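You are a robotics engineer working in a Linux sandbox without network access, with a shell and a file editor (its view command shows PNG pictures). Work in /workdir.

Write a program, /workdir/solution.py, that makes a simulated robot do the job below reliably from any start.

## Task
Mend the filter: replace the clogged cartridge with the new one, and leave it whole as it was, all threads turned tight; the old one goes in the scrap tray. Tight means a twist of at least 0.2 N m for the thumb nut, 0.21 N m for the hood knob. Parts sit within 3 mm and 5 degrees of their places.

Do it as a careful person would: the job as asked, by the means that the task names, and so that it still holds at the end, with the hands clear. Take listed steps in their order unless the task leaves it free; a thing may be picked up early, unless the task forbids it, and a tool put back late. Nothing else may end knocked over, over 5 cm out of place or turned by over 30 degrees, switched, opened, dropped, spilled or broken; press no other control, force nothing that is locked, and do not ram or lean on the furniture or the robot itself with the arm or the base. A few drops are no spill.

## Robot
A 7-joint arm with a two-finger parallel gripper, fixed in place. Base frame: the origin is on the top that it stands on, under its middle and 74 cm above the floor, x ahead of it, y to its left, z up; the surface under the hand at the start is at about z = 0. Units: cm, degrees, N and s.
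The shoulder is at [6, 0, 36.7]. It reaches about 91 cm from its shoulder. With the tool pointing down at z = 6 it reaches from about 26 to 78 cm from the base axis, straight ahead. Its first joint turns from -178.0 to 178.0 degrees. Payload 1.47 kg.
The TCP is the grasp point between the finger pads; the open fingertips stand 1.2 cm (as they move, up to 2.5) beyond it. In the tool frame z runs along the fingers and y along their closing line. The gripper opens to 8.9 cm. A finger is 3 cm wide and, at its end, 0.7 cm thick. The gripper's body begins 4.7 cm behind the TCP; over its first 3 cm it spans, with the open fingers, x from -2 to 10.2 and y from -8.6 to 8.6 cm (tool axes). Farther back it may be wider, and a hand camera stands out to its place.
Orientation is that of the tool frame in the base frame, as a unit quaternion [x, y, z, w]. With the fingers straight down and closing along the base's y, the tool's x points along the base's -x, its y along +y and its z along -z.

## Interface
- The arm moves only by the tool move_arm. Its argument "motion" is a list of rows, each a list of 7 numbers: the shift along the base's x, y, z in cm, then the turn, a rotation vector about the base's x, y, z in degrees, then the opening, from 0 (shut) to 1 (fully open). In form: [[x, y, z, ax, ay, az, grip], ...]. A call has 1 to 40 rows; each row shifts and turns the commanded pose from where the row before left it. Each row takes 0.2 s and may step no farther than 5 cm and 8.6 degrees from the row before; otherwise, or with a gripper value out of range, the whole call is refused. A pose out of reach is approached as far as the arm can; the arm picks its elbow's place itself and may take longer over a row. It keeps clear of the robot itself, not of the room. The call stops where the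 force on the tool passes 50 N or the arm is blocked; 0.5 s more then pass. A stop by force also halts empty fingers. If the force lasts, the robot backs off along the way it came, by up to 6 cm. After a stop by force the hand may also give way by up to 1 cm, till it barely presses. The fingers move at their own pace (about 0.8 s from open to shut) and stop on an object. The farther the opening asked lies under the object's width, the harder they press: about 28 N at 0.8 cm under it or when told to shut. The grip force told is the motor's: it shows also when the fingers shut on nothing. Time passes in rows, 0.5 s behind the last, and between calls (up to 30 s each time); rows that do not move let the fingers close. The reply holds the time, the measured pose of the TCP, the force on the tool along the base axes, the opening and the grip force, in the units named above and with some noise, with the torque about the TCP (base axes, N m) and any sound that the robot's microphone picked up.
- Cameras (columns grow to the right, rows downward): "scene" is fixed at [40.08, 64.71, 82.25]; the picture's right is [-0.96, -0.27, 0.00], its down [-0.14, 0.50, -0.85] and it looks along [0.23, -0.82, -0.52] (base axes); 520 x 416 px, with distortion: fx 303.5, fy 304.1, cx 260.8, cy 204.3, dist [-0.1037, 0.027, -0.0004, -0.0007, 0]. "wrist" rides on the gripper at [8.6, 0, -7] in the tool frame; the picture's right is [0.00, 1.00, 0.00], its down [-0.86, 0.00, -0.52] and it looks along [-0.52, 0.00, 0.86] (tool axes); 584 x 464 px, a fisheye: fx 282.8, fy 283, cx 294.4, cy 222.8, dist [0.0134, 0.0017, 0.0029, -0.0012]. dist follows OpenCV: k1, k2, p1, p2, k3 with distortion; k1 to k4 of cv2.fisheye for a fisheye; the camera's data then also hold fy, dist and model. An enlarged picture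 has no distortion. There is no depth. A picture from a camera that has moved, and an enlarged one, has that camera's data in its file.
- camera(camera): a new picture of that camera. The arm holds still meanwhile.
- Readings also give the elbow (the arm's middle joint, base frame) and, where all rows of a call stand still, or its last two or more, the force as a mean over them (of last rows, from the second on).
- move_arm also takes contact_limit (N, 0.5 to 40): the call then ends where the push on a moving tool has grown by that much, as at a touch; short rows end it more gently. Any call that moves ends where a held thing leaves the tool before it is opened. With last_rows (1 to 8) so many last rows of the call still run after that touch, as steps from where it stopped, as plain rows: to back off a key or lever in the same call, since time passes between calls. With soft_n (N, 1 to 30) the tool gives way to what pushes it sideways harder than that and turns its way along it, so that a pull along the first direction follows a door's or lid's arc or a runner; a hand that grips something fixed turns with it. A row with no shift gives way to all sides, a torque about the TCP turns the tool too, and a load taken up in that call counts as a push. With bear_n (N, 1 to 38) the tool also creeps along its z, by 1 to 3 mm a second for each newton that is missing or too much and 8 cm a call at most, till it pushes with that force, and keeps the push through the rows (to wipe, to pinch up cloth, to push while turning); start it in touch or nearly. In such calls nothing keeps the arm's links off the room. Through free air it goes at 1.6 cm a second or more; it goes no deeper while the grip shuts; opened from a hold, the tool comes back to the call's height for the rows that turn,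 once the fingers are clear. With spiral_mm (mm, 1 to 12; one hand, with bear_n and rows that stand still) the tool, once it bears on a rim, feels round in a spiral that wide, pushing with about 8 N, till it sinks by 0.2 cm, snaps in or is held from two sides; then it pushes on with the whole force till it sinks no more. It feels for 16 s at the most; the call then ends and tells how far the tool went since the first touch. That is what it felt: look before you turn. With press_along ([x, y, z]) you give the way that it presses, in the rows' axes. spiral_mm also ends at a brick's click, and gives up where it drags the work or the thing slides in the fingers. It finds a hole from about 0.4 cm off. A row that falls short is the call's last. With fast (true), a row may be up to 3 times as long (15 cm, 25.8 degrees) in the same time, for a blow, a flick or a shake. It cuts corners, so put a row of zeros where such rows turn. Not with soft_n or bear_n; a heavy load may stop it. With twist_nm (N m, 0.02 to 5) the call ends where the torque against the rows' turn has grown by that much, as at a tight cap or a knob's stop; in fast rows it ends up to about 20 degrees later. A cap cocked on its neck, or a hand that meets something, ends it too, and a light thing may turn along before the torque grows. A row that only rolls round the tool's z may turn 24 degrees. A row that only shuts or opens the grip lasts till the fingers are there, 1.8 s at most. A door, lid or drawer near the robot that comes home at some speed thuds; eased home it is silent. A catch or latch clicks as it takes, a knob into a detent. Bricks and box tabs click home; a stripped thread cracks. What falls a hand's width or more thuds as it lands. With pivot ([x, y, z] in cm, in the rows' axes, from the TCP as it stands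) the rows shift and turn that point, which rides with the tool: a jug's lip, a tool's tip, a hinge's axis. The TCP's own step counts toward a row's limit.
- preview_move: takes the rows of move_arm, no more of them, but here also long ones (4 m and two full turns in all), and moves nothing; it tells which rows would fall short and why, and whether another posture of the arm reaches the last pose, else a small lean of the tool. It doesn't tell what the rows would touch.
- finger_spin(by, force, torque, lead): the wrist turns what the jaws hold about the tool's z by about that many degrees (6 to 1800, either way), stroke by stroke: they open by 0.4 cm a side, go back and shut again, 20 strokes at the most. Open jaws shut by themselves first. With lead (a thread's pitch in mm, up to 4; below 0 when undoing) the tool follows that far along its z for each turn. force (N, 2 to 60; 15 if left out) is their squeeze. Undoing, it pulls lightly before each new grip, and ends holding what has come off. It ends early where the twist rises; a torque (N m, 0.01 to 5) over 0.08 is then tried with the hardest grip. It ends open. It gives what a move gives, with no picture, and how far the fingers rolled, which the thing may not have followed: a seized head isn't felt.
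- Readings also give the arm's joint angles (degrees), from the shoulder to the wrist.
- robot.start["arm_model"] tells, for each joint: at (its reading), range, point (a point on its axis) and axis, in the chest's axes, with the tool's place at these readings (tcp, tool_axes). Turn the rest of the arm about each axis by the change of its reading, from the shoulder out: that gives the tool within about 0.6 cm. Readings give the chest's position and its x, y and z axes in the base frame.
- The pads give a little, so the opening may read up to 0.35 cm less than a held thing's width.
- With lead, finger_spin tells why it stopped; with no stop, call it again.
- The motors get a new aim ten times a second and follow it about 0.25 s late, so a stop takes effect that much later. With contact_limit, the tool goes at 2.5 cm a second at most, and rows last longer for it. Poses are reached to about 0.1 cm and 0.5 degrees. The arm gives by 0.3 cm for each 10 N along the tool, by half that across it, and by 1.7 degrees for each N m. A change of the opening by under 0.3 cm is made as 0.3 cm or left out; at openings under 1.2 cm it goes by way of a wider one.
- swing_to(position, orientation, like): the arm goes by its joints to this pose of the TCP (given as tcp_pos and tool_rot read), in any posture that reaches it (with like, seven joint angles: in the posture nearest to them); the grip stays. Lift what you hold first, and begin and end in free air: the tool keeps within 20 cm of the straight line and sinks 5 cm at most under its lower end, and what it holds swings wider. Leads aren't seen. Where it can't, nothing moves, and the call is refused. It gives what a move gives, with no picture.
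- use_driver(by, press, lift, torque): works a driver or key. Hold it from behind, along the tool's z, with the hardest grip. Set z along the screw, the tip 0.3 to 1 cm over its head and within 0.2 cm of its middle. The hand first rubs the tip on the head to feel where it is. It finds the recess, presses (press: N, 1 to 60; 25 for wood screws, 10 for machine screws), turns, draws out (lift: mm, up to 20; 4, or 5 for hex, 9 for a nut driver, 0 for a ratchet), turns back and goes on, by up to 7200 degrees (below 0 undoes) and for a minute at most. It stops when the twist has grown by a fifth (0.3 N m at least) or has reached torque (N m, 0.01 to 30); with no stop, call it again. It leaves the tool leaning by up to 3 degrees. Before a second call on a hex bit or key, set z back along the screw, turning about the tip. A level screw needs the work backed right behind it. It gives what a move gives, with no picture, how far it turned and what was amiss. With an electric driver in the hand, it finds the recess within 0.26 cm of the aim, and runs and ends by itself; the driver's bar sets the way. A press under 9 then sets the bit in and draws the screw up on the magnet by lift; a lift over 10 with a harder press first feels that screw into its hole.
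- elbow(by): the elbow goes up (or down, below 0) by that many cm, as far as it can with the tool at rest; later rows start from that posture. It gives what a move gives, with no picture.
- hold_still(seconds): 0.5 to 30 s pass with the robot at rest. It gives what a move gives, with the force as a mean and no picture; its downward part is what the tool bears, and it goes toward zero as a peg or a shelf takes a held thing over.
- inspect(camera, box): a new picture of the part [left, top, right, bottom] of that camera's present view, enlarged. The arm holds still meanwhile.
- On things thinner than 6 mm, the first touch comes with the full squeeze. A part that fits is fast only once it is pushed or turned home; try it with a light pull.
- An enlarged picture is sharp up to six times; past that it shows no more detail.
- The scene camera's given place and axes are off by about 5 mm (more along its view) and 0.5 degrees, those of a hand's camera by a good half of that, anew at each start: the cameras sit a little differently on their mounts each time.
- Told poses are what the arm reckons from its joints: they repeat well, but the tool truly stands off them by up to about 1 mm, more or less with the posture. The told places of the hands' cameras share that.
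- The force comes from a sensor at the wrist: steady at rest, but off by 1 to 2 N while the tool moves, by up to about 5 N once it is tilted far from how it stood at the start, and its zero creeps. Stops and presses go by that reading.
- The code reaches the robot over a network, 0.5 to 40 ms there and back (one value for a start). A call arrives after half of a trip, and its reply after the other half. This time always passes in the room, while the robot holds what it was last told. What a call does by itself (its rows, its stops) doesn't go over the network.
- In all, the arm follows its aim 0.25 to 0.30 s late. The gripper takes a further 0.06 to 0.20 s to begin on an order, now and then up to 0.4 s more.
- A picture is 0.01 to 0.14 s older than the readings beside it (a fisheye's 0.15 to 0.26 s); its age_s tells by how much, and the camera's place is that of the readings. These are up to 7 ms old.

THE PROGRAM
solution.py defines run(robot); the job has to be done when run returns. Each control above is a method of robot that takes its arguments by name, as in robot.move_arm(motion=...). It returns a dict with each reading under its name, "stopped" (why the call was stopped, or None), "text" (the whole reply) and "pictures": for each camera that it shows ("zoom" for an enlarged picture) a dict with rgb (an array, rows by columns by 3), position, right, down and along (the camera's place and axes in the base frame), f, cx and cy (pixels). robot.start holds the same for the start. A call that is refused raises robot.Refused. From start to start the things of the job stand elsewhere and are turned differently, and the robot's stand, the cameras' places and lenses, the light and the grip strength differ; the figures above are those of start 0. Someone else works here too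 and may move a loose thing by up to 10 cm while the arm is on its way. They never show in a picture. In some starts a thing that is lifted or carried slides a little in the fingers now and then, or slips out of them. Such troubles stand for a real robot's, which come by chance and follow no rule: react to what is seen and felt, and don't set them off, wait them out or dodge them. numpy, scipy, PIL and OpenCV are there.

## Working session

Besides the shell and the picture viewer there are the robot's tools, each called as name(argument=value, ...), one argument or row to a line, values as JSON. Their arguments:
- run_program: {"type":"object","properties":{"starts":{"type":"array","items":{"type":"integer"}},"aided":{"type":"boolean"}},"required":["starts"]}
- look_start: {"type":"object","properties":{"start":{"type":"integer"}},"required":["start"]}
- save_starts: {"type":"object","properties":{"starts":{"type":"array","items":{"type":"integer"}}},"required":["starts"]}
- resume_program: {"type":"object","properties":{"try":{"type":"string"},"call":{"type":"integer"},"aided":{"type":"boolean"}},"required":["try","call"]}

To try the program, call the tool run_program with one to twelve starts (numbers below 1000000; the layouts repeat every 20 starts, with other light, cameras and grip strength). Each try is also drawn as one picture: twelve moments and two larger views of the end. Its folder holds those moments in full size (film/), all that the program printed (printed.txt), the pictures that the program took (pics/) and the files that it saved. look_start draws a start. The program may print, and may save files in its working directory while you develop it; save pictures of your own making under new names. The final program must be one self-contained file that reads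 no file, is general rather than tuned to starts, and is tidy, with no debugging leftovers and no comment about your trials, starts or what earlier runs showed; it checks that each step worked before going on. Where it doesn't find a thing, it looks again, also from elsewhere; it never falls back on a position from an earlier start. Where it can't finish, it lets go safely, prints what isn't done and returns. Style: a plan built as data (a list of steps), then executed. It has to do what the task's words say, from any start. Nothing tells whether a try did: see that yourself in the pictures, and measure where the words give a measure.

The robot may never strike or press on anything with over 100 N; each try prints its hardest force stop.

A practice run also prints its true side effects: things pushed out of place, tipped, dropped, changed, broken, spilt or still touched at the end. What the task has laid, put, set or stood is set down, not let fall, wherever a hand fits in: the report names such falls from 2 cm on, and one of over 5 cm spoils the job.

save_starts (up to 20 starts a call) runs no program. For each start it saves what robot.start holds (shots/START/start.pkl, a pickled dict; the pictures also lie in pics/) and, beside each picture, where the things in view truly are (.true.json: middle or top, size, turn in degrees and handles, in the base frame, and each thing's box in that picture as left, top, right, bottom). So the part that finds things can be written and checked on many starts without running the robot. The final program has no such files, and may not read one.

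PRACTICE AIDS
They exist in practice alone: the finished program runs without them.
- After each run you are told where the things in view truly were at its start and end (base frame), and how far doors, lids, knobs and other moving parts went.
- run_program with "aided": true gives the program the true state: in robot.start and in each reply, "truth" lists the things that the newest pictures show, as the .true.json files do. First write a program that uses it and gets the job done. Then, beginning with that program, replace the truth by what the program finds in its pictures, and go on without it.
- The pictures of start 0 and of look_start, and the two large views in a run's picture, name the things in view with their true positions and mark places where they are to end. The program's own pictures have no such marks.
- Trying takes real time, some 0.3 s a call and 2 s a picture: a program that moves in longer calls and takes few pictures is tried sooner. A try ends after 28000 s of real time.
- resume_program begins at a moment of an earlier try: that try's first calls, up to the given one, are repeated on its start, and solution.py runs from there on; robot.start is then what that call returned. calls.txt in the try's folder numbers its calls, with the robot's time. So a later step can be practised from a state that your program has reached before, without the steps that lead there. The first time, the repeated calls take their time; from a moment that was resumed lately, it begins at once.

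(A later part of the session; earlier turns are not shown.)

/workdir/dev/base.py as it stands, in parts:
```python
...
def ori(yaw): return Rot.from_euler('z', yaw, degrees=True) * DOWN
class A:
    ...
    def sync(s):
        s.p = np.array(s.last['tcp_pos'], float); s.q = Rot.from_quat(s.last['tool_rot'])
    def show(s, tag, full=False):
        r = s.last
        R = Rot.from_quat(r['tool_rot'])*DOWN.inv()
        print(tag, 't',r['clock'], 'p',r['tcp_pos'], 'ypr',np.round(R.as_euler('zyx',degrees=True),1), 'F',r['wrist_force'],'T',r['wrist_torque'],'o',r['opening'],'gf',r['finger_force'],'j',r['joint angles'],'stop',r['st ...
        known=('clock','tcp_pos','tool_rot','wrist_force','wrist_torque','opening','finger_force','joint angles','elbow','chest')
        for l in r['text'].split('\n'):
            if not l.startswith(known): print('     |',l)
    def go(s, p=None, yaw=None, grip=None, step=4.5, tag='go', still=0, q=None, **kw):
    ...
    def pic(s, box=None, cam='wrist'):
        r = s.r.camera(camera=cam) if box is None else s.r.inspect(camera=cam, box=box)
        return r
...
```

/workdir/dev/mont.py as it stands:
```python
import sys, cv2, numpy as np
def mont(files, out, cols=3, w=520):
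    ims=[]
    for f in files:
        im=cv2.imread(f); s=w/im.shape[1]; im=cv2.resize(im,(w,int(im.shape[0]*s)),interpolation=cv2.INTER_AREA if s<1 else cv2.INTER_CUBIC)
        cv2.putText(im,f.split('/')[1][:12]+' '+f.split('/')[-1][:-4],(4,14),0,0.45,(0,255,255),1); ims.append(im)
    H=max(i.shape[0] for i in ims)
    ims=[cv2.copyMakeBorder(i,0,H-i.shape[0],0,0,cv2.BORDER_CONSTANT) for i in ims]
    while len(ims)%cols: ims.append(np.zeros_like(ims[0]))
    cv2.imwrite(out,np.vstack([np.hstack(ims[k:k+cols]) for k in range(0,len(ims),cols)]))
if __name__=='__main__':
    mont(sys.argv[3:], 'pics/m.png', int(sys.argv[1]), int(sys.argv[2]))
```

View /workdir/pics/m.png

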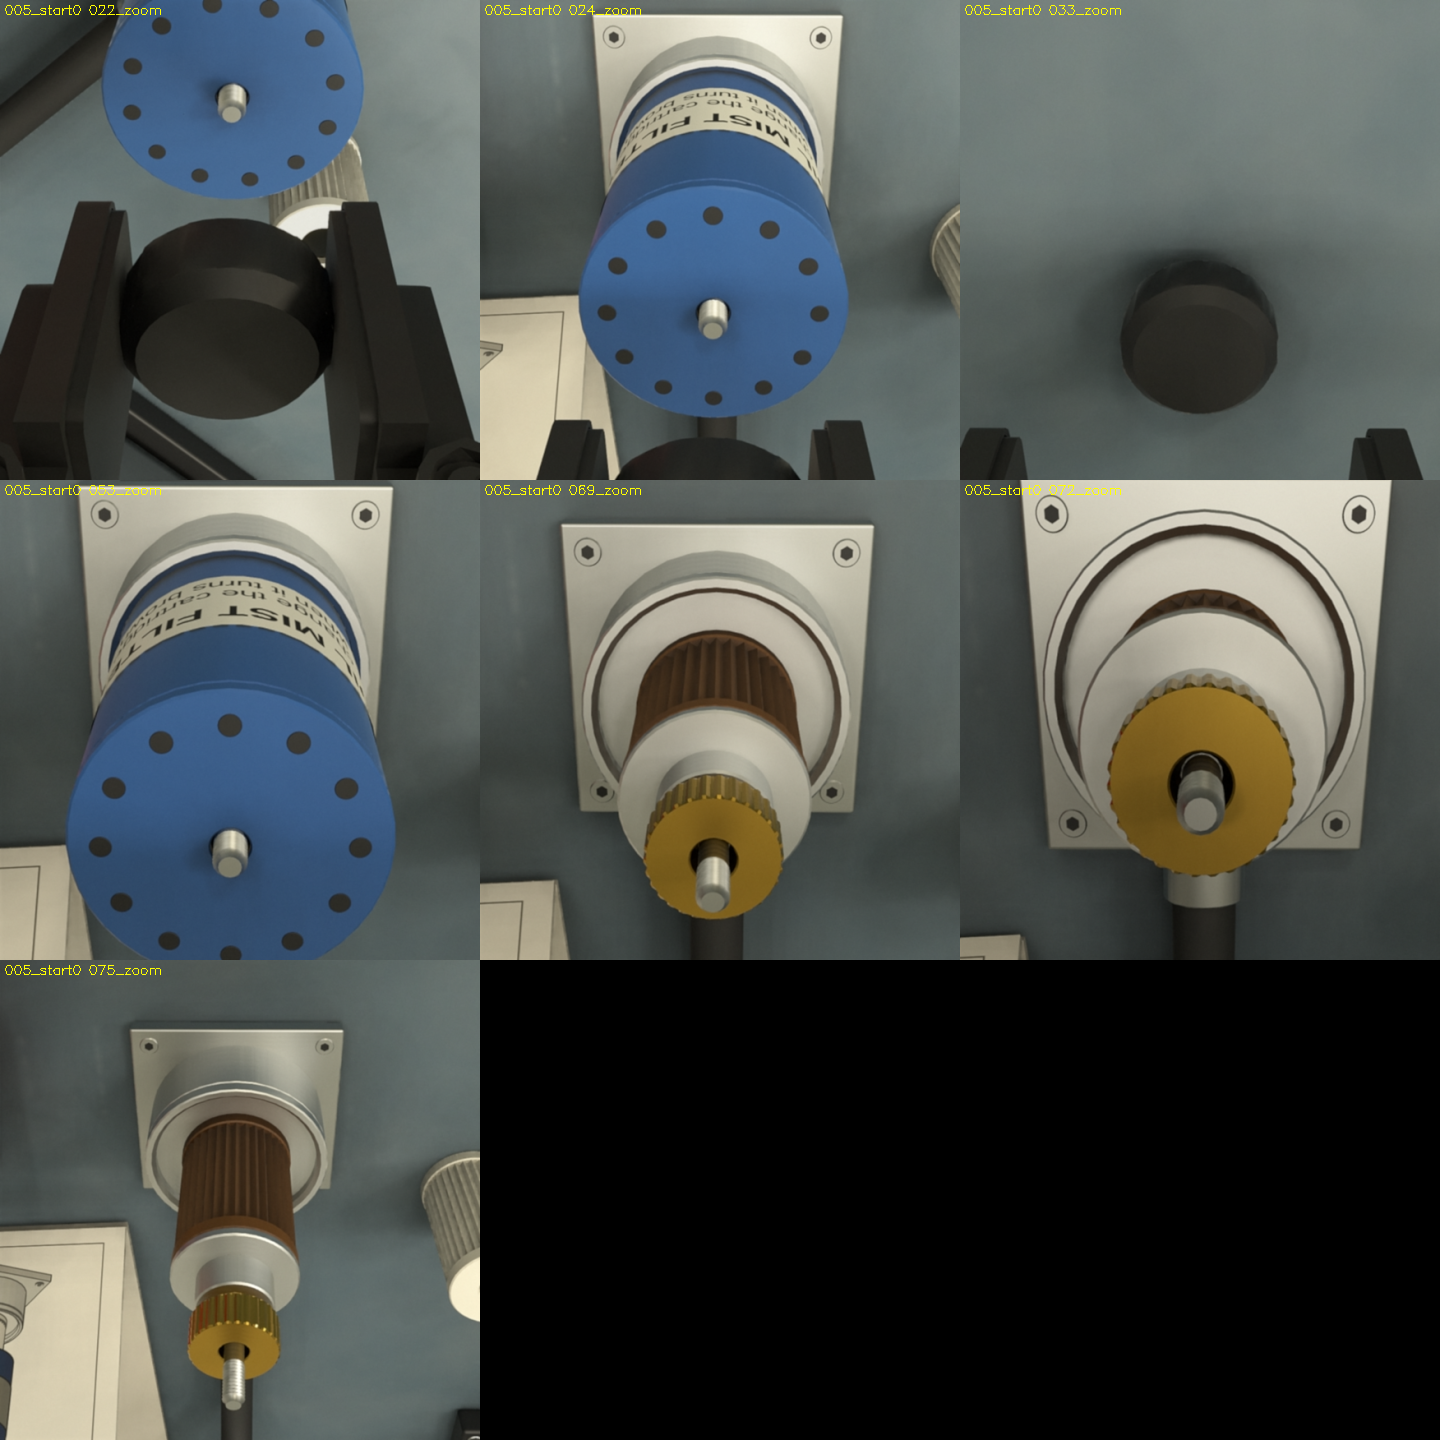

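```bash
cd /workdir; tail -2 runs/005_start0/calls.txt; cat > dev/e4.py <<'EOF'
def tr(r, names):
    for t in r.get('truth',[]):
        if t['name'] in names: print('    >>', t['name'], t['centre'], 'yaw',t['yaw'],'tilt',t['tilt'],t['foot_top_z'])
def roll(a, by, dz, grip, **kw):
    n=int(np.ceil(abs(by)/23.5))
    rows=[[0,0,dz/n,0,0,by/n,grip]]*n
    a.last=a.r.move_arm(motion=rows,**kw); a.show('roll'); a.grip=grip
    a.p=a.p+[0,0,dz]; a.q=Rot.from_euler('z',by,degrees=True)*a.q
    if a.last['stopped']: a.sync()
def run(robot):
    a = A(robot)
    x,y=46,-12
    a.p=np.array([46,-2,18.]); a.q=ori(-90)
    a.go([x,y,18],yaw=180,grip=0.42); roll(a,-135,0,0.42)
    a.go([x,y,12.6]); a.pic([214,190,374,350])
    for i in range(8):
        a.go(grip=0.15,still=2)
        if i==0:
            for k in range(4): roll(a,3,0,0.15)
            roll(a,258,0.09,0.15)
        else: roll(a,270,0.094,0.15)
        z=a.p[2]
        a.go([x,y,z+0.15],still=2,tag='pull')
        tr(a.pic(),['thumb nut'])
        if a.last['wrist_force'][2]>-1.2: break
        a.go([x,y,z])
        a.go(grip=0.42); roll(a,-270,0,0.42)
EOF
cat dev/base.py dev/e4.py > solution.py
```

```text
64 259.1 s camera
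65 259.1 s inspect
```

resume_program(
  try="005_start0",
  call=65,
  aided=true,
)

```text
start 0: the program ran to its end; ended at 354 s after 64 calls; force stops 0; side effects: none; picture: runs/006_start0/film.png
truly, at the start (base frame, cm): new cartridge middle [56.0, -16.3, 2.8], turned 97.0 degrees; filter hood middle [46.0, -12.0, 7.6], turned 180.0 degrees; hood knob middle [46.0, -12.0, 13.1], turned 180.0 degrees; scrap top [29.5, -10.5, 0.4], turned 180.0 degrees; leaflet middle [20.7, -29.2, 13.3], turned -177.0 degrees; scrap tray middle [29.5, -10.5, 1.5], turned 180.0 degrees
truly, at the end (base frame, cm): new cartridge middle [56.0, -16.3, 2.8], turned 97.0 degrees; clamp disc middle [46.0, -12.0, 9.2], turned -180.0 degrees; filter hood middle [40.1, 4.0, 4.6], turned 180.0 degrees; thumb nut middle [46.0, -12.0, 11.3], turned -179.0 degrees; hood knob middle [54.0, 4.0, 1.0], turned -92.0 degrees; clogged cartridge middle [46.0, -12.0, 5.8], turned -180.0 degrees; scrap top [29.5, -10.5, 0.4], turned 180.0 degrees; scrap tray middle [29.5, -10.5, 1.5], turned 180.0 degrees; leaflet middle [20.7, -29.2, 13.3], turned -177.0 degrees
out the tool's z of: [330.0, -70.0]
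    >> thumb nut [46.0, -12.0, 11.3] yaw -90.0 tilt 0 [10.5, 12.0]
go t 338.9 p [46.05, -12.04, 13.44] ypr [-45.2  -0.4  -0.3] F [2.5, -4.3, -2.0] T [-0.08, -0.04, -0.01] o 2.53 gf 28.1 j [-53.4, 13.9, 35.2, 139.9, -16.6, 29.3, -139.3] stop None
     | joints allow a turn about the tool's z of: [330.0, -70.0]
go t 340.5 p [46.04, -12.04, 13.43] ypr [-45.1  -0.4  -0.2] F [-0.3, 0.3, -0.5] T [-0.05, -0.02, 0.0] o 3.71 gf 0.1 j [-53.5, 13.9, 35.2, 139.8, -16.5, 29.3, -139.5] stop None
     | mean force: [-0.01, -0.04, -0.4]
     | joints allow a turn about the tool's z of: [330.0, -70.0]
roll t 343.5 p [46.0, -11.91, 13.43] ypr [45.1 -0.2  0.2] F [-0.2, -0.1, -0.4] T [0.02, -0.02, -0.01] o 3.71 gf 0.0 j [-10.9, 11.3, -5.5, 140.1, 2.5, 28.5, 116.4] stop None
     | joints allow a turn about the tool's z of: [60.0, -340.0]
go t 345.1 p [46.04, -11.96, 13.43] ypr [45.  -0.3 -0. ] F [1.6, -1.4, -0.3] T [-0.1, -0.05, -0.03] o 2.53 gf 28.2 j [-10.9, 11.3, -5.5, 140.1, 2.5, 28.4, 116.5] stop None
     | mean force: [0.9, -0.87, -0.36]
     | joints allow a turn about the tool's z of: [60.0, -340.0]
roll t 348.0 p [46.02, -12.03, 13.54] ypr [-44.8  -0.3  -0.2] F [1.2, -2.6, -0.2] T [-0.15, -0.05, 0.0] o 2.53 gf 28.0 j [-52.7, 13.6, 34.6, 139.9, -16.0, 29.4, -140.1] stop None
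     | joints allow a turn about the tool's z of: [330.0, -70.0]
pull t 349.1 p [46.04, -12.01, 13.63] ypr [-44.8  -0.3  -0.2] F [1.3, -2.0, -1.2] T [-0.15, -0.03, -0.01] o 2.53 gf 28.1 j [-52.8, 13.4, 34.7, 139.8, -15.7, 29.6, -140.3] stop None
     | mean force: [1.28, -2.08, -1.1]
     | joints allow a turn about the tool's z of: [330.0, -70.0]
    >> thumb nut [46.0, -12.0, 11.5] yaw -180.0 tilt 0 [10.8, 12.2]
go t 349.9 p [46.01, -12.01, 13.58] ypr [-44.8  -0.3  -0.2] F [0.9, -2.0, -0.4] T [-0.13, -0.05, -0.01] o 2.53 gf 28.5 j [-52.7, 13.5, 34.6, 139.8, -15.9, 29.5, -140.2] stop None
     | joints allow a turn about the tool's z of: [330.0, -70.0]
go t 351.1 p [45.98, -11.87, 13.54] ypr [-44.8  -0.2   0.2] F [-0.1, 0.2, -0.4] T [-0.04, 0.01, -0.01] o 3.71 gf 0.1 j [-53.0, 13.6, 34.9, 139.8, -15.1, 29.7, -140.8] stop None
     | mean force: [0.2, -0.37, -0.46]
     | joints allow a turn about the tool's z of: [330.0, -70.0]
roll t 354.0 p [45.97, -11.9, 13.53] ypr [44.7 -0.2  0.1] F [0.1, 0.6, -0.2] T [-0.09, 0.03, -0.01] o 3.71 gf 0.0 j [-11.0, 11.0, -5.5, 140.2, 2.5, 28.7, 116.7] stop None
     | joints allow a turn about the tool's z of: [60.0, -340.0]
```

```bash
cd /workdir; sed -i "s/'elbow','chest')/'elbow','chest','joints allow')/; s/,'j',r\['joint angles'\]//; s/print('     |',l)/print('     |',l[:110])/; s/'stop',r\['stopped'\])/'STOP' if r['stopped'] else '')/" dev/base.py; grep -v -e truth -e 'joints allow' runs/006_start0/printed.txt | sed 's/ j \[[^]]*\]//' | cut -c1-150 | head -16;  grep -A3 '^pull' runs/006_start0/printed.txt | grep -v joints| sed 's/ j \[[^]]*\]//' | cut -c1-150; tail -3 runs/006_start0/calls.txt
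```

```text
go t 262.9 p [46.0, -11.94, 18.01] ypr [-1.797e+02  1.000e-01 -1.000e-01] F [-0.1, 0.2, 0.0] T [-0.04, -0.01, 0.0] o 3.71 gf 0.1 stop None
roll t 264.6 p [45.98, -11.94, 18.0] ypr [45.1 -0.1  0.1] F [-0.1, 0.3, -0.3] T [-0.05, 0.0, 0.0] o 3.71 gf 0.0 stop None
go t 265.6 p [45.91, -11.91, 12.62] ypr [45.4  0.   0.1] F [-0.3, 0.5, 0.0] T [-0.08, -0.04, 0.0] o 3.71 gf 0.1 stop None
go t 267.1 p [46.0, -12.01, 12.62] ypr [45.3 -0.2  0.1] F [1.7, -1.8, -0.1] T [-0.08, -0.04, -0.01] o 2.53 gf 27.7 stop None
     | mean force: [1.22, -1.19, -0.24]
roll t 267.9 p [45.99, -12.01, 12.62] ypr [47.5 -0.3 -0. ] F [1.0, -2.0, -0.2] T [-0.07, -0.01, -0.37] o 2.53 gf 27.7 stop None
roll t 268.6 p [45.99, -12.01, 12.62] ypr [50.6 -0.3 -0. ] F [1.4, -2.2, -0.3] T [-0.06, 0.02, -0.38] o 2.56 gf 28.1 stop None
roll t 269.4 p [45.99, -12.01, 12.62] ypr [53.2 -0.3  0. ] F [1.3, -2.7, -0.3] T [-0.02, 0.05, -0.36] o 2.56 gf 27.8 stop None
roll t 270.1 p [45.99, -12.01, 12.63] ypr [56.5 -0.2 -0.1] F [1.2, -3.1, -0.1] T [-0.03, 0.02, -0.33] o 2.56 gf 28.0 stop None
roll t 273.1 p [45.99, -12.01, 12.71] ypr [-44.8  -0.3  -0.1] F [0.8, -3.2, -0.8] T [-0.03, -0.03, -0.04] o 2.56 gf 27.6 stop None
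pull t 274.2 p [45.99, -12.01, 12.71] ypr [-44.7  -0.3  -0.1] F [2.1, -3.6, -3.6] T [-0.05, -0.08, -0.02] o 2.56 gf 28.4 stop None
     | mean force: [2.07, -3.52, -3.68]
    >> thumb nut [46.0, -12.0, 10.7] yaw 87.0 tilt 0 [10.0, 11.4]
go t 275.0 p [45.99, -12.01, 12.71] ypr [-44.7  -0.3  -0.1] F [0.9, -3.1, -0.9] T [-0.01, -0.08, -0.03] o 2.53 gf 27.7 stop None
go t 276.1 p [45.94, -11.9, 12.68] ypr [-44.9  -0.3   0. ] F [-0.4, 0.3, -0.4] T [-0.05, -0.05, 0.0] o 3.76 gf 0.0 stop None
     | mean force: [-0.08, -0.6, -0.41]
pull t 274.2 p [45.99, -12.01, 12.71] ypr [-44.7  -0.3  -0.1] F [2.1, -3.6, -3.6] T [-0.05, -0.08, -0.02] o 2.56 gf 28.4 stop None
     | mean force: [2.07, -3.52, -3.68]
    >> thumb nut [46.0, -12.0, 10.7] yaw 87.0 tilt 0 [10.0, 11.4]
--
pull t 284.7 p [46.03, -12.06, 12.84] ypr [-44.7  -0.2  -0.1] F [3.3, -4.5, -4.8] T [-0.3, -0.01, -0.01] o 2.53 gf 27.7 stop None
     | mean force: [3.22, -4.62, -4.69]
    >> thumb nut [46.0, -12.0, 10.8] yaw -2.0 tilt 0 [10.1, 11.5]
--
pull t 295.6 p [45.99, -12.03, 12.94] ypr [-44.5  -0.3   0. ] F [2.3, -3.2, -2.9] T [-0.07, -0.04, -0.01] o 2.53 gf 28.1 stop None
     | mean force: [2.53, -3.28, -2.93]
    >> thumb nut [46.0, -12.0, 10.9] yaw -90.0 tilt 0 [10.2, 11.6]
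--
pull t 306.1 p [46.0, -12.02, 13.03] ypr [-44.7  -0.3  -0.1] F [3.9, -3.6, -6.6] T [-0.1, -0.06, -0.02] o 2.53 gf 27.5 stop None
     | mean force: [3.78, -3.53, -6.27]
    >> thumb nut [46.0, -12.0, 11.0] yaw 180.0 tilt 0 [10.3, 11.7]
--
pull t 316.6 p [46.03, -12.02, 13.17] ypr [-44.7  -0.1  -0. ] F [3.6, -4.0, -6.3] T [-0.1, -0.07, 0.01] o 2.53 gf 27.6 stop None
     | mean force: [3.47, -3.97, -5.87]
    >> thumb nut [46.0, -12.0, 11.1] yaw 90.0 tilt 0 [10.4, 11.8]
--
pull t 327.1 p [46.02, -12.05, 13.31] ypr [-44.9  -0.2  -0.2] F [2.7, -4.6, -4.2] T [-0.07, -0.08, -0.03] o 2.53 gf 28.0 stop None
     | mean force: [2.9, -4.55, -4.28]
    >> thumb nut [46.0, -12.0, 11.2] yaw 0.0 tilt 0 [10.5, 11.9]
--
pull t 338.1 p [46.05, -12.04, 13.44] ypr [-45.2  -0.3  -0.2] F [2.9, -3.0, -3.8] T [-0.13, -0.06, -0.03] o 2.53 gf 27.9 stop None
     | mean force: [2.86, -3.07, -3.84]
    >> thumb nut [46.0, -12.0, 11.3] yaw -90.0 tilt 0 [10.5, 12.0]
--
pull t 349.1 p [46.04, -12.01, 13.63] ypr [-44.8  -0.3  -0.2] F [1.3, -2.0, -1.2] T [-0.15, -0.03, -0.01] o 2.53 gf 28.1 stop None
     | mean force: [1.28, -2.08, -1.1]
    >> thumb nut [46.0, -12.0, 11.5] yaw -180.0 tilt 0 [10.8, 12.2]
127 349.9 s move_arm
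128 351.1 s move_arm
129 354.0 s move_arm
```

```bash
cd /workdir; cat > dev/h.py <<'EOF'
def tr(r, names):
    for t in r.get('truth',[]):
        if t['name'] in names: print('    >>', t['name'], t['centre'], 'yaw',t['yaw'],'tilt',t['tilt'],t['foot_top_z'])
def roll(a, by, dz, grip, **kw):
    n=int(np.ceil(abs(by)/23.5))
    rows=[[0,0,dz/n,0,0,by/n,grip]]*n
    a.last=a.r.move_arm(motion=rows,**kw); a.show('roll'); a.grip=grip
    a.p=a.p+[0,0,dz]; a.q=Rot.from_euler('z',by,degrees=True)*a.q
    if a.last['stopped']: a.sync()
HB=[214,190,374,350]
EOF
cat > dev/e5.py <<'EOF'
def run(robot):
    a = A(robot); a.grip=0.15
    x,y=46,-12
    a.p=np.array([46,-12,13.58]); a.q=ori(-45)
    a.go([x,y,17],step=0.7,still=2); a.go(yaw=-90); tr(a.pic(HB),['thumb nut'])
    a.go([x,y,20]); a.go([52,-3,20]); a.go([52,-3,4]); a.go([52,-3,2],step=0.3,contact_limit=3); a.go(grip=0.42,still=2)
    a.go([52,-3,8]); tr(a.pic([214,120,374,280]),['thumb nut']); a.go([52,-3,20]); a.go([x,y,20]); a.pic([234,130,354,250])
    a.go([x,y,11.4],grip=0.42); a.go(grip=0.1,still=2); a.go([x,y,17],step=0.7,still=2); tr(a.pic(HB),['clamp disc'])
    a.go([x,y,20]); a.go([58,-3,20]); a.go([58,-3,4]); a.go([58,-3,2],step=0.3,contact_limit=3); a.go(grip=0.42,still=2)
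    a.go([58,-3,8]); tr(a.pic([214,120,374,280]),['clamp disc']); a.go([58,-3,20]); a.go([x,y,20],grip=0.7); a.pic([234,110,354,230])
    a.go([x,y,9.0]); a.go(grip=0.3,still=2); a.pic(); a.go([x,y,10],step=0.2,still=2); a.go([x,y,20],step=1,still=2); tr(a.pic(HB),['clogged cartridge'])
    a.go([29.5,-10.5,20]); a.go([29.5,-10.5,8]); a.go([29.5,-10.5,5],step=0.3,contact_limit=3); a.go(grip=0.7,still=2)
    a.go([29.5,-10.5,20]); tr(a.pic(),['clogged cartridge']); a.go([x,y,20]); a.pic([234,110,354,230]); a.go([x,y+10,18]); a.pic([214,200,374,360])
EOF
cat dev/base.py dev/h.py dev/e5.py > solution.py
```

```text
(no output)
```

resume_program(
  try="006_start0",
  call=127,
  aided=true,
)

```text
start 0: the program ran to its end; ended at 398 s after 43 calls; force stops 0; side effects: none; picture: runs/007_start0/film.png
truly, at the start (base frame, cm): new cartridge middle [56.0, -16.3, 2.8], turned 97.0 degrees; filter hood middle [46.0, -12.0, 7.6], turned 180.0 degrees; hood knob middle [46.0, -12.0, 13.1], turned 180.0 degrees; scrap top [29.5, -10.5, 0.4], turned 180.0 degrees; leaflet middle [20.7, -29.2, 13.3], turned -177.0 degrees; scrap tray middle [29.5, -10.5, 1.5], turned 180.0 degrees
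truly, at the end (base frame, cm): new cartridge middle [56.0, -16.3, 2.8], turned 97.0 degrees; clamp disc middle [58.0, -3.0, 0.7], turned -180.0 degrees; filter hood middle [40.1, 4.0, 4.6], turned 180.0 degrees; thumb nut middle [52.0, -2.9, 0.7], turned 135.0 degrees; hood knob middle [54.0, 4.0, 1.0], turned -92.0 degrees; clogged cartridge middle [29.6, -10.5, 3.2], turned -180.0 degrees; scrap top [29.5, -10.5, 0.4], turned 180.0 degrees; scrap tray middle [29.5, -10.5, 1.5], turned 180.0 degrees; leaflet middle [20.7, -29.2, 13.3], turned -177.0 degrees
, 2.87] ypr [-89.9  -0.1  -0.1] F [-0.2, 0.6, -0.3] T [-0.08, 0.0, 0.0] o 2.4 gf 27.8 STOP
     | stopped in row 6: the force on the tool changed by as much as was asked; the commanded pose now lies on the ro
go t 376.4 p [57.97, -2.88, 2.87] ypr [-89.9  -0.1  -0.1] F [-0.3, 0.5, -0.5] T [-0.08, -0.02, -0.01] o 3.68 gf 0.1 
     | mean force: [-0.23, 0.42, -0.51]
go t 377.3 p [57.99, -3.05, 7.95] ypr [-89.9  -0.1  -0.1] F [-0.4, 0.5, -0.4] T [-0.09, -0.02, -0.01] o 3.68 gf 0.1 
    >> clamp disc [58.0, -3.0, 0.7] yaw -180.0 tilt 0 [0.0, 1.4]
go t 378.5 p [58.0, -3.06, 19.94] ypr [-89.9  -0.1  -0.1] F [-0.2, 0.7, -0.6] T [-0.12, 0.0, -0.01] o 3.68 gf 0.0 
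go t 379.8 p [45.92, -12.03, 19.94] ypr [-89.8  -0.3  -0.2] F [-0.5, 0.5, -0.6] T [-0.09, -0.04, -0.01] o 6.21 gf 0.0 
go t 381.1 p [46.03, -12.02, 8.99] ypr [-89.8  -0.2  -0.1] F [-0.2, 0.7, -0.2] T [-0.11, 0.0, 0.0] o 6.21 gf 0.1 
go t 382.7 p [46.04, -12.03, 9.02] ypr [-89.8  -0.2  -0.1] F [-0.1, 0.4, 0.2] T [-0.09, 0.0, 0.0] o 4.0 gf 27.8 
     | mean force: [-0.08, 0.51, -0.03]
go t 384.6 p [46.02, -12.0, 9.93] ypr [-89.8  -0.2  -0.1] F [-0.4, 0.5, -0.9] T [-0.08, -0.03, -0.01] o 4.0 gf 27.8 
     | mean force: [-0.34, 0.48, -0.87]
go t 387.6 p [46.01, -12.02, 19.96] ypr [-89.8  -0.2  -0.1] F [-0.3, 0.6, -1.0] T [-0.1, -0.03, -0.01] o 4.0 gf 27.7 
     | mean force: [-0.47, 0.49, -0.86]
    >> clogged cartridge [46.0, -12.0, 16.7] yaw -180.0 tilt 0 [14.0, 19.5]
go t 389.0 p [29.52, -10.51, 19.97] ypr [-89.8  -0.3  -0.2] F [-0.3, 0.3, -0.6] T [-0.06, -0.03, -0.01] o 4.0 gf 27.9 
go t 390.5 p [29.53, -10.51, 7.93] ypr [-90.   -0.2  -0.1] F [-0.1, 0.6, -0.9] T [-0.09, -0.01, -0.01] o 4.0 gf 27.9 
go t 392.5 p [29.57, -10.49, 6.39] ypr [-89.8  -0.2  -0.1] F [-0.4, 0.9, 0.4] T [-0.14, -0.03, -0.01] o 4.0 gf 28.2 STOP
     | stopped in row 7: the force on the tool changed by as much as was asked; the commanded pose now lies on the ro
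go t 394.0 p [29.57, -10.49, 6.38] ypr [-89.8  -0.2  -0.1] F [-0.4, 0.7, -0.3] T [-0.11, -0.04, -0.01] o 6.21 gf 0.0 
     | mean force: [-0.41, 0.67, -0.24]
go t 395.6 p [29.49, -10.43, 20.02] ypr [-89.6  -0.2  -0.1] F [0.0, 0.3, -0.9] T [-0.06, 0.03, -0.02] o 6.21 gf 0.1 
    >> clogged cartridge [29.6, -10.5, 3.2] yaw -180.0 tilt 0 [0.4, 5.9]
go t 397.0 p [45.99, -12.14, 20.0] ypr [-89.7   0.2  -0. ] F [-0.4, 0.2, -0.5] T [-0.05, -0.04, -0.01] o 6.21 gf 0.1 
go t 398.2 p [45.91, -2.04, 17.95] ypr [-89.7  -0.   -0.2] F [-0.2, 0.4, -0.6] T [-0.06, -0.02, -0.01] o 6.21 gf 0.0
```

```bash
cd /workdir; head -34 runs/007_start0/printed.txt | grep -v 'mean force\|stopped in'| cut -c1-140; tail -1 runs/007_start0/calls.txt;  python3 dev/mont.py 3 480 $(ls runs/007_start0/pics/*zoom.png | tail -9)
```

```text
go t 351.9 p [45.95, -11.88, 16.96] ypr [-45.   -0.3  -0.1] F [-0.3, 0.3, -0.9] T [-0.06, -0.03, 0.0] o 2.53 gf 28.0 
go t 353.6 p [46.01, -11.92, 16.91] ypr [-89.8  -0.1  -0.2] F [-0.3, 0.3, -0.8] T [-0.06, -0.02, -0.01] o 2.53 gf 28.0 
    >> thumb nut [46.0, -11.9, 14.7] yaw 135.0 tilt 0 [14.0, 15.4]
go t 354.5 p [45.93, -11.89, 19.95] ypr [-89.7  -0.   -0.3] F [-0.4, 0.6, -0.6] T [-0.09, -0.04, -0.01] o 2.53 gf 28.1 
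go t 355.7 p [51.96, -2.91, 19.9] ypr [-90.   -0.1  -0.1] F [-0.1, 0.2, -0.5] T [-0.04, 0.0, 0.0] o 2.53 gf 27.8 
go t 357.8 p [52.02, -2.9, 3.99] ypr [-89.9  -0.1  -0.1] F [-0.2, 0.2, -0.7] T [-0.04, -0.01, -0.01] o 2.53 gf 27.6 
go t 359.5 p [52.0, -3.04, 2.87] ypr [-89.9  -0.2  -0.1] F [0.0, 0.4, 0.0] T [-0.04, -0.03, 0.0] o 2.53 gf 28.3 STOP
go t 360.8 p [51.99, -2.93, 2.89] ypr [-89.9  -0.2  -0.1] F [-0.3, 0.3, -0.3] T [-0.05, -0.03, 0.0] o 3.71 gf 0.0 
go t 361.8 p [51.93, -2.94, 7.97] ypr [-89.9  -0.2  -0.1] F [-0.2, 0.5, -0.8] T [-0.08, -0.01, -0.01] o 3.71 gf 0.1 
    >> thumb nut [52.0, -2.9, 0.7] yaw 135.0 tilt 0 [0.0, 1.4]
go t 363.0 p [51.98, -2.86, 19.96] ypr [-89.9  -0.3  -0.2] F [0.1, 0.5, -1.1] T [-0.09, 0.02, -0.01] o 3.71 gf 0.1 
go t 364.1 p [45.96, -11.94, 19.94] ypr [-89.9  -0.2   0. ] F [-0.3, 0.5, -0.6] T [-0.08, -0.02, -0.01] o 3.71 gf 0.0 
go t 365.1 p [46.0, -11.87, 11.36] ypr [-89.9  -0.1  -0.1] F [-0.5, 0.5, -0.2] T [-0.09, -0.05, -0.01] o 3.71 gf 0.0 
go t 366.6 p [45.99, -11.89, 11.34] ypr [-89.9  -0.1  -0.1] F [-0.4, 0.5, -0.3] T [-0.08, -0.04, -0.01] o 2.4 gf 28.0 
go t 369.1 p [46.04, -11.95, 16.98] ypr [-89.9  -0.1  -0.1] F [-0.3, 0.4, -0.6] T [-0.07, -0.02, -0.01] o 2.4 gf 27.9 
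    >> clamp disc [46.0, -12.1, 14.8] yaw -180.0 tilt 0 [14.1, 15.5]
go t 370.1 p [45.98, -11.89, 20.02] ypr [-89.9  -0.1  -0.1] F [-0.2, 0.5, -0.7] T [-0.08, -0.02, -0.02] o 2.4 gf 28.4 
go t 371.6 p [58.01, -2.91, 19.97] ypr [-89.9  -0.1  -0.1] F [-0.1, 0.3, -0.8] T [-0.05, 0.01, -0.01] o 2.4 gf 27.9 
go t 373.1 p [57.95, -2.91, 3.94] ypr [-89.9  -0.1  -0.1] F [0.0, 0.5, -0.5] T [-0.09, 0.01, 0.0] o 2.4 gf 28.3 
go t 374.8 p [57.97, -2.88, 2.87] ypr [-89.9  -0.1  -0.1] F [-0.2, 0.6, -0.3] T [-0.08, 0.0, 0.0] o 2.4 gf 27.8 STOP
go t 376.4 p [57.97, -2.88, 2.87] ypr [-89.9  -0.1  -0.1] F [-0.3, 0.5, -0.5] T [-0.08, -0.02, -0.01] o 3.68 gf 0.1 
go t 377.3 p [57.99, -3.05, 7.95] ypr [-89.9  -0.1  -0.1] F [-0.4, 0.5, -0.4] T [-0.09, -0.02, -0.01] o 3.68 gf 0.1 
    >> clamp disc [58.0, -3.0, 0.7] yaw -180.0 tilt 0 [0.0, 1.4]
go t 378.5 p [58.0, -3.06, 19.94] ypr [-89.9  -0.1  -0.1] F [-0.2, 0.7, -0.6] T [-0.12, 0.0, -0.01] o 3.68 gf 0.0 
go t 379.8 p [45.92, -12.03, 19.94] ypr [-89.8  -0.3  -0.2] F [-0.5, 0.5, -0.6] T [-0.09, -0.04, -0.01] o 6.21 gf 0.0 
go t 381.1 p [46.03, -12.02, 8.99] ypr [-89.8  -0.2  -0.1] F [-0.2, 0.7, -0.2] T [-0.11, 0.0, 0.0] o 6.21 gf 0.1 
go t 382.7 p [46.04, -12.03, 9.02] ypr [-89.8  -0.2  -0.1] F [-0.1, 0.4, 0.2] T [-0.09, 0.0, 0.0] o 4.0 gf 27.8 
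170 398.2 s inspect
```

View /workdir/pics/m.png

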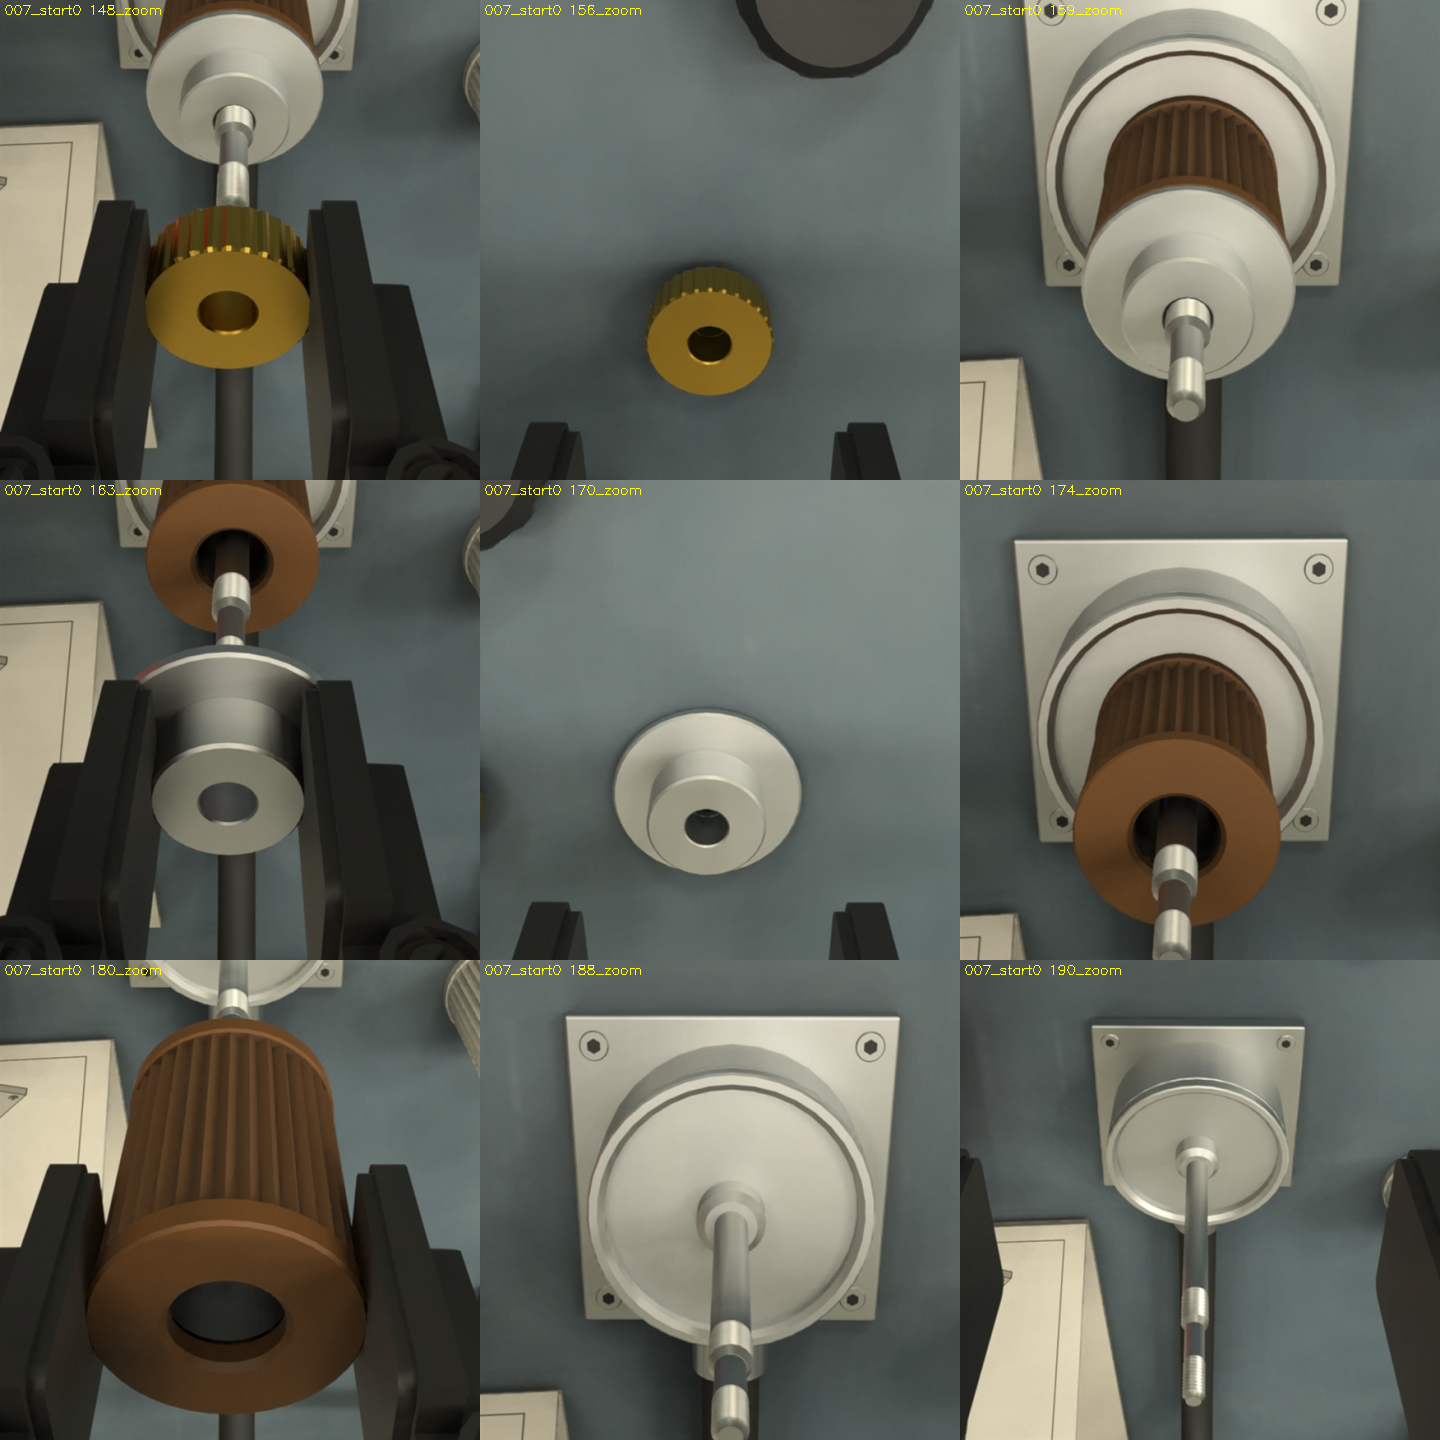

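```bash
cd /workdir; cat > dev/e6.py <<'EOF'
def run(robot):
    a = A(robot); a.grip=0.7
    x,y=46,-12
    a.q=ori(-90)
    a.go([56,-16.3,18]); a.pic([234,100,354,220]); a.go([56,-16.3,6.0]); a.go(grip=0.3,still=2); a.go([56,-16.3,20.5]); tr(a.pic(HB),['new cartridge'])
    a.go([x,y,20.5]); a.go([x,y,8.5],step=0.5,contact_limit=5); tr(a.pic(),['new cartridge']); a.go(grip=0.7,still=2); a.go([x,y,20]); tr(a.pic(),['new cartridge'])
    a.go([58,-3,20],grip=0.42); a.go([58,-3,2.9]); a.go(grip=0.1,still=2); a.go([58,-3,17]); a.go([x,y,17]); tr(a.pic(HB),['clamp disc'])
    a.go([x,y,11],step=0.5,contact_limit=5); tr(a.pic(),['clamp disc']); a.go(grip=0.42,still=2); a.go([x,y,20]); tr(a.pic(),['clamp disc'])
    a.go([52,-3,20],grip=0.42); a.go([52,-3,2.7]); a.go(grip=0.1,still=2); a.go([52,-3,17]); a.go([x,y,17],yaw=180); roll(a,135,0,0.1); tr(a.pic(HB),['thumb nut'])
    a.go([x,y,12.5],step=0.5,contact_limit=4); tr(a.pic(),['thumb nut'])
    for i in range(10):
        roll(a,-270,-0.094,0.15,twist_nm=0.15)
        tr(a.pic(),['thumb nut'])
        if a.last['stopped']: break
        a.go(grip=0.42); roll(a,270,0,0.42); a.go(grip=0.15)
EOF
cat dev/base.py dev/h.py dev/e6.py > solution.py
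```

```text
(no output)
```

resume_program(
  try="007_start0",
  call=170,
  aided=true,
)

```text
start 0: the program ran to its end; ended at 508 s after 74 calls; force stops 0; side effects: mf nut is still touched; picture: runs/008_start0/film.png
truly, at the start (base frame, cm): new cartridge middle [56.0, -16.3, 2.8], turned 97.0 degrees; filter hood middle [46.0, -12.0, 7.6], turned 180.0 degrees; hood knob middle [46.0, -12.0, 13.1], turned 180.0 degrees; scrap top [29.5, -10.5, 0.4], turned 180.0 degrees; leaflet middle [20.7, -29.2, 13.3], turned -177.0 degrees; scrap tray middle [29.5, -10.5, 1.5], turned 180.0 degrees
truly, at the end (base frame, cm): new cartridge middle [46.0, -12.1, 5.8], turned 97.0 degrees; clamp disc middle [46.0, -12.0, 9.2], turned -180.0 degrees; filter hood middle [40.1, 4.0, 4.6], turned 180.0 degrees; thumb nut middle [46.0, -12.0, 10.6], turned 171.0 degrees; hood knob middle [54.0, 4.0, 1.0], turned -92.0 degrees; clogged cartridge middle [29.5, -10.6, 3.2], turned -180.0 degrees; scrap top [29.5, -10.5, 0.4], turned 180.0 degrees; scrap tray middle [29.5, -10.5, 1.5], turned 180.0 degrees; leaflet middle [20.7, -29.2, 13.3], turned -177.0 degrees
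0.1 -0.1] F [-0.2, 0.4, -0.8] T [-0.07, -0.01, 0.0] o 3.71 gf 0.1 
     | mean force: [0.18, -0.04, -0.89]
roll t 480.9 p [45.93, -12.02, 13.11] ypr [-44.7  -0.1  -0. ] F [0.1, 0.2, -0.7] T [-0.05, 0.03, -0.01] o 3.71 gf 0.1 
go t 482.1 p [45.96, -11.97, 13.12] ypr [-44.7  -0.1   0.1] F [1.5, 1.9, -0.6] T [-0.01, 0.0, 0.02] o 2.53 gf 28.5 
     | mean force: [0.74, 1.04, -0.69]
roll t 485.0 p [45.99, -12.03, 13.02] ypr [45.2  0.1  0.1] F [3.1, 1.9, -0.8] T [-0.05, 0.07, 0.02] o 2.53 gf 27.9 
    >> thumb nut [46.0, -12.0, 10.8] yaw -1.0 tilt 0 [10.1, 11.5]
go t 486.2 p [45.91, -11.99, 13.02] ypr [45.2  0.1 -0. ] F [0.1, 0.4, -0.8] T [-0.07, 0.03, -0.01] o 3.71 gf 0.1 
     | mean force: [1.0, 0.85, -1.16]
roll t 489.3 p [45.9, -12.02, 13.0] ypr [-45.   -0.1  -0. ] F [0.0, 0.3, -0.8] T [-0.05, 0.01, -0.01] o 3.71 gf 0.1 
go t 490.4 p [45.96, -11.96, 13.01] ypr [-44.9  -0.1   0.1] F [1.8, 2.0, -0.6] T [-0.04, -0.04, 0.01] o 2.53 gf 27.9 
     | mean force: [1.16, 1.33, -0.72]
roll t 493.4 p [45.96, -12.05, 12.89] ypr [45.1  0.2 -0.1] F [1.2, 1.3, -0.8] T [-0.07, 0.05, 0.02] o 2.53 gf 28.2 
    >> thumb nut [46.0, -12.0, 10.7] yaw 90.0 tilt 0 [10.0, 11.4]
go t 494.3 p [45.9, -11.95, 12.87] ypr [45.1  0.2 -0.1] F [0.0, 0.5, -0.8] T [-0.08, 0.02, -0.01] o 3.71 gf 0.2 
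     | mean force: [0.42, 0.73, -0.9]
roll t 497.3 p [45.89, -11.99, 12.84] ypr [-44.9  -0.    0.1] F [0.0, 0.2, -1.0] T [-0.03, 0.03, -0.01] o 3.71 gf 0.0 
go t 498.4 p [45.94, -11.93, 12.85] ypr [-44.9  -0.1   0.1] F [1.6, 1.9, -0.6] T [-0.02, -0.05, 0.02] o 2.53 gf 28.0 
     | mean force: [1.03, 1.27, -0.73]
roll t 501.4 p [45.93, -12.07, 12.77] ypr [45.  -0.  -0.1] F [1.0, -0.9, -0.9] T [-0.06, 0.03, 0.06] o 2.53 gf 28.0 
    >> thumb nut [46.0, -12.0, 10.6] yaw 180.0 tilt 0 [9.9, 11.3]
go t 502.3 p [45.89, -12.02, 12.74] ypr [45.  -0.  -0.1] F [-0.3, 0.5, -0.6] T [-0.07, -0.02, -0.01] o 3.71 gf 0.1 
     | mean force: [0.1, -0.02, -0.85]
roll t 506.1 p [45.89, -11.92, 12.7] ypr [-45.2   0.   -0. ] F [0.0, 0.2, -0.7] T [-0.05, 0.02, -0.01] o 3.71 gf 0.1 
go t 507.2 p [45.91, -11.9, 12.7] ypr [-45.   0.  -0.] F [0.5, 1.0, -0.8] T [-0.07, 0.0, -0.01] o 2.53 gf 28.0 
     | mean force: [0.27, 0.57, -0.69]
roll t 508.1 p [45.96, -11.95, 12.69] ypr [-53.7  -0.2   0.1] F [1.0, 0.6, -0.1] T [-0.16, 0.05, -0.19] o 2.53 gf 27.9 STOP
     | stopped in row 2: the torque grew by the amount asked; the commanded pose is now the measured one
    >> thumb nut [46.0, -12.0, 10.6] yaw 171.0 tilt 0 [9.9, 11.3]
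```

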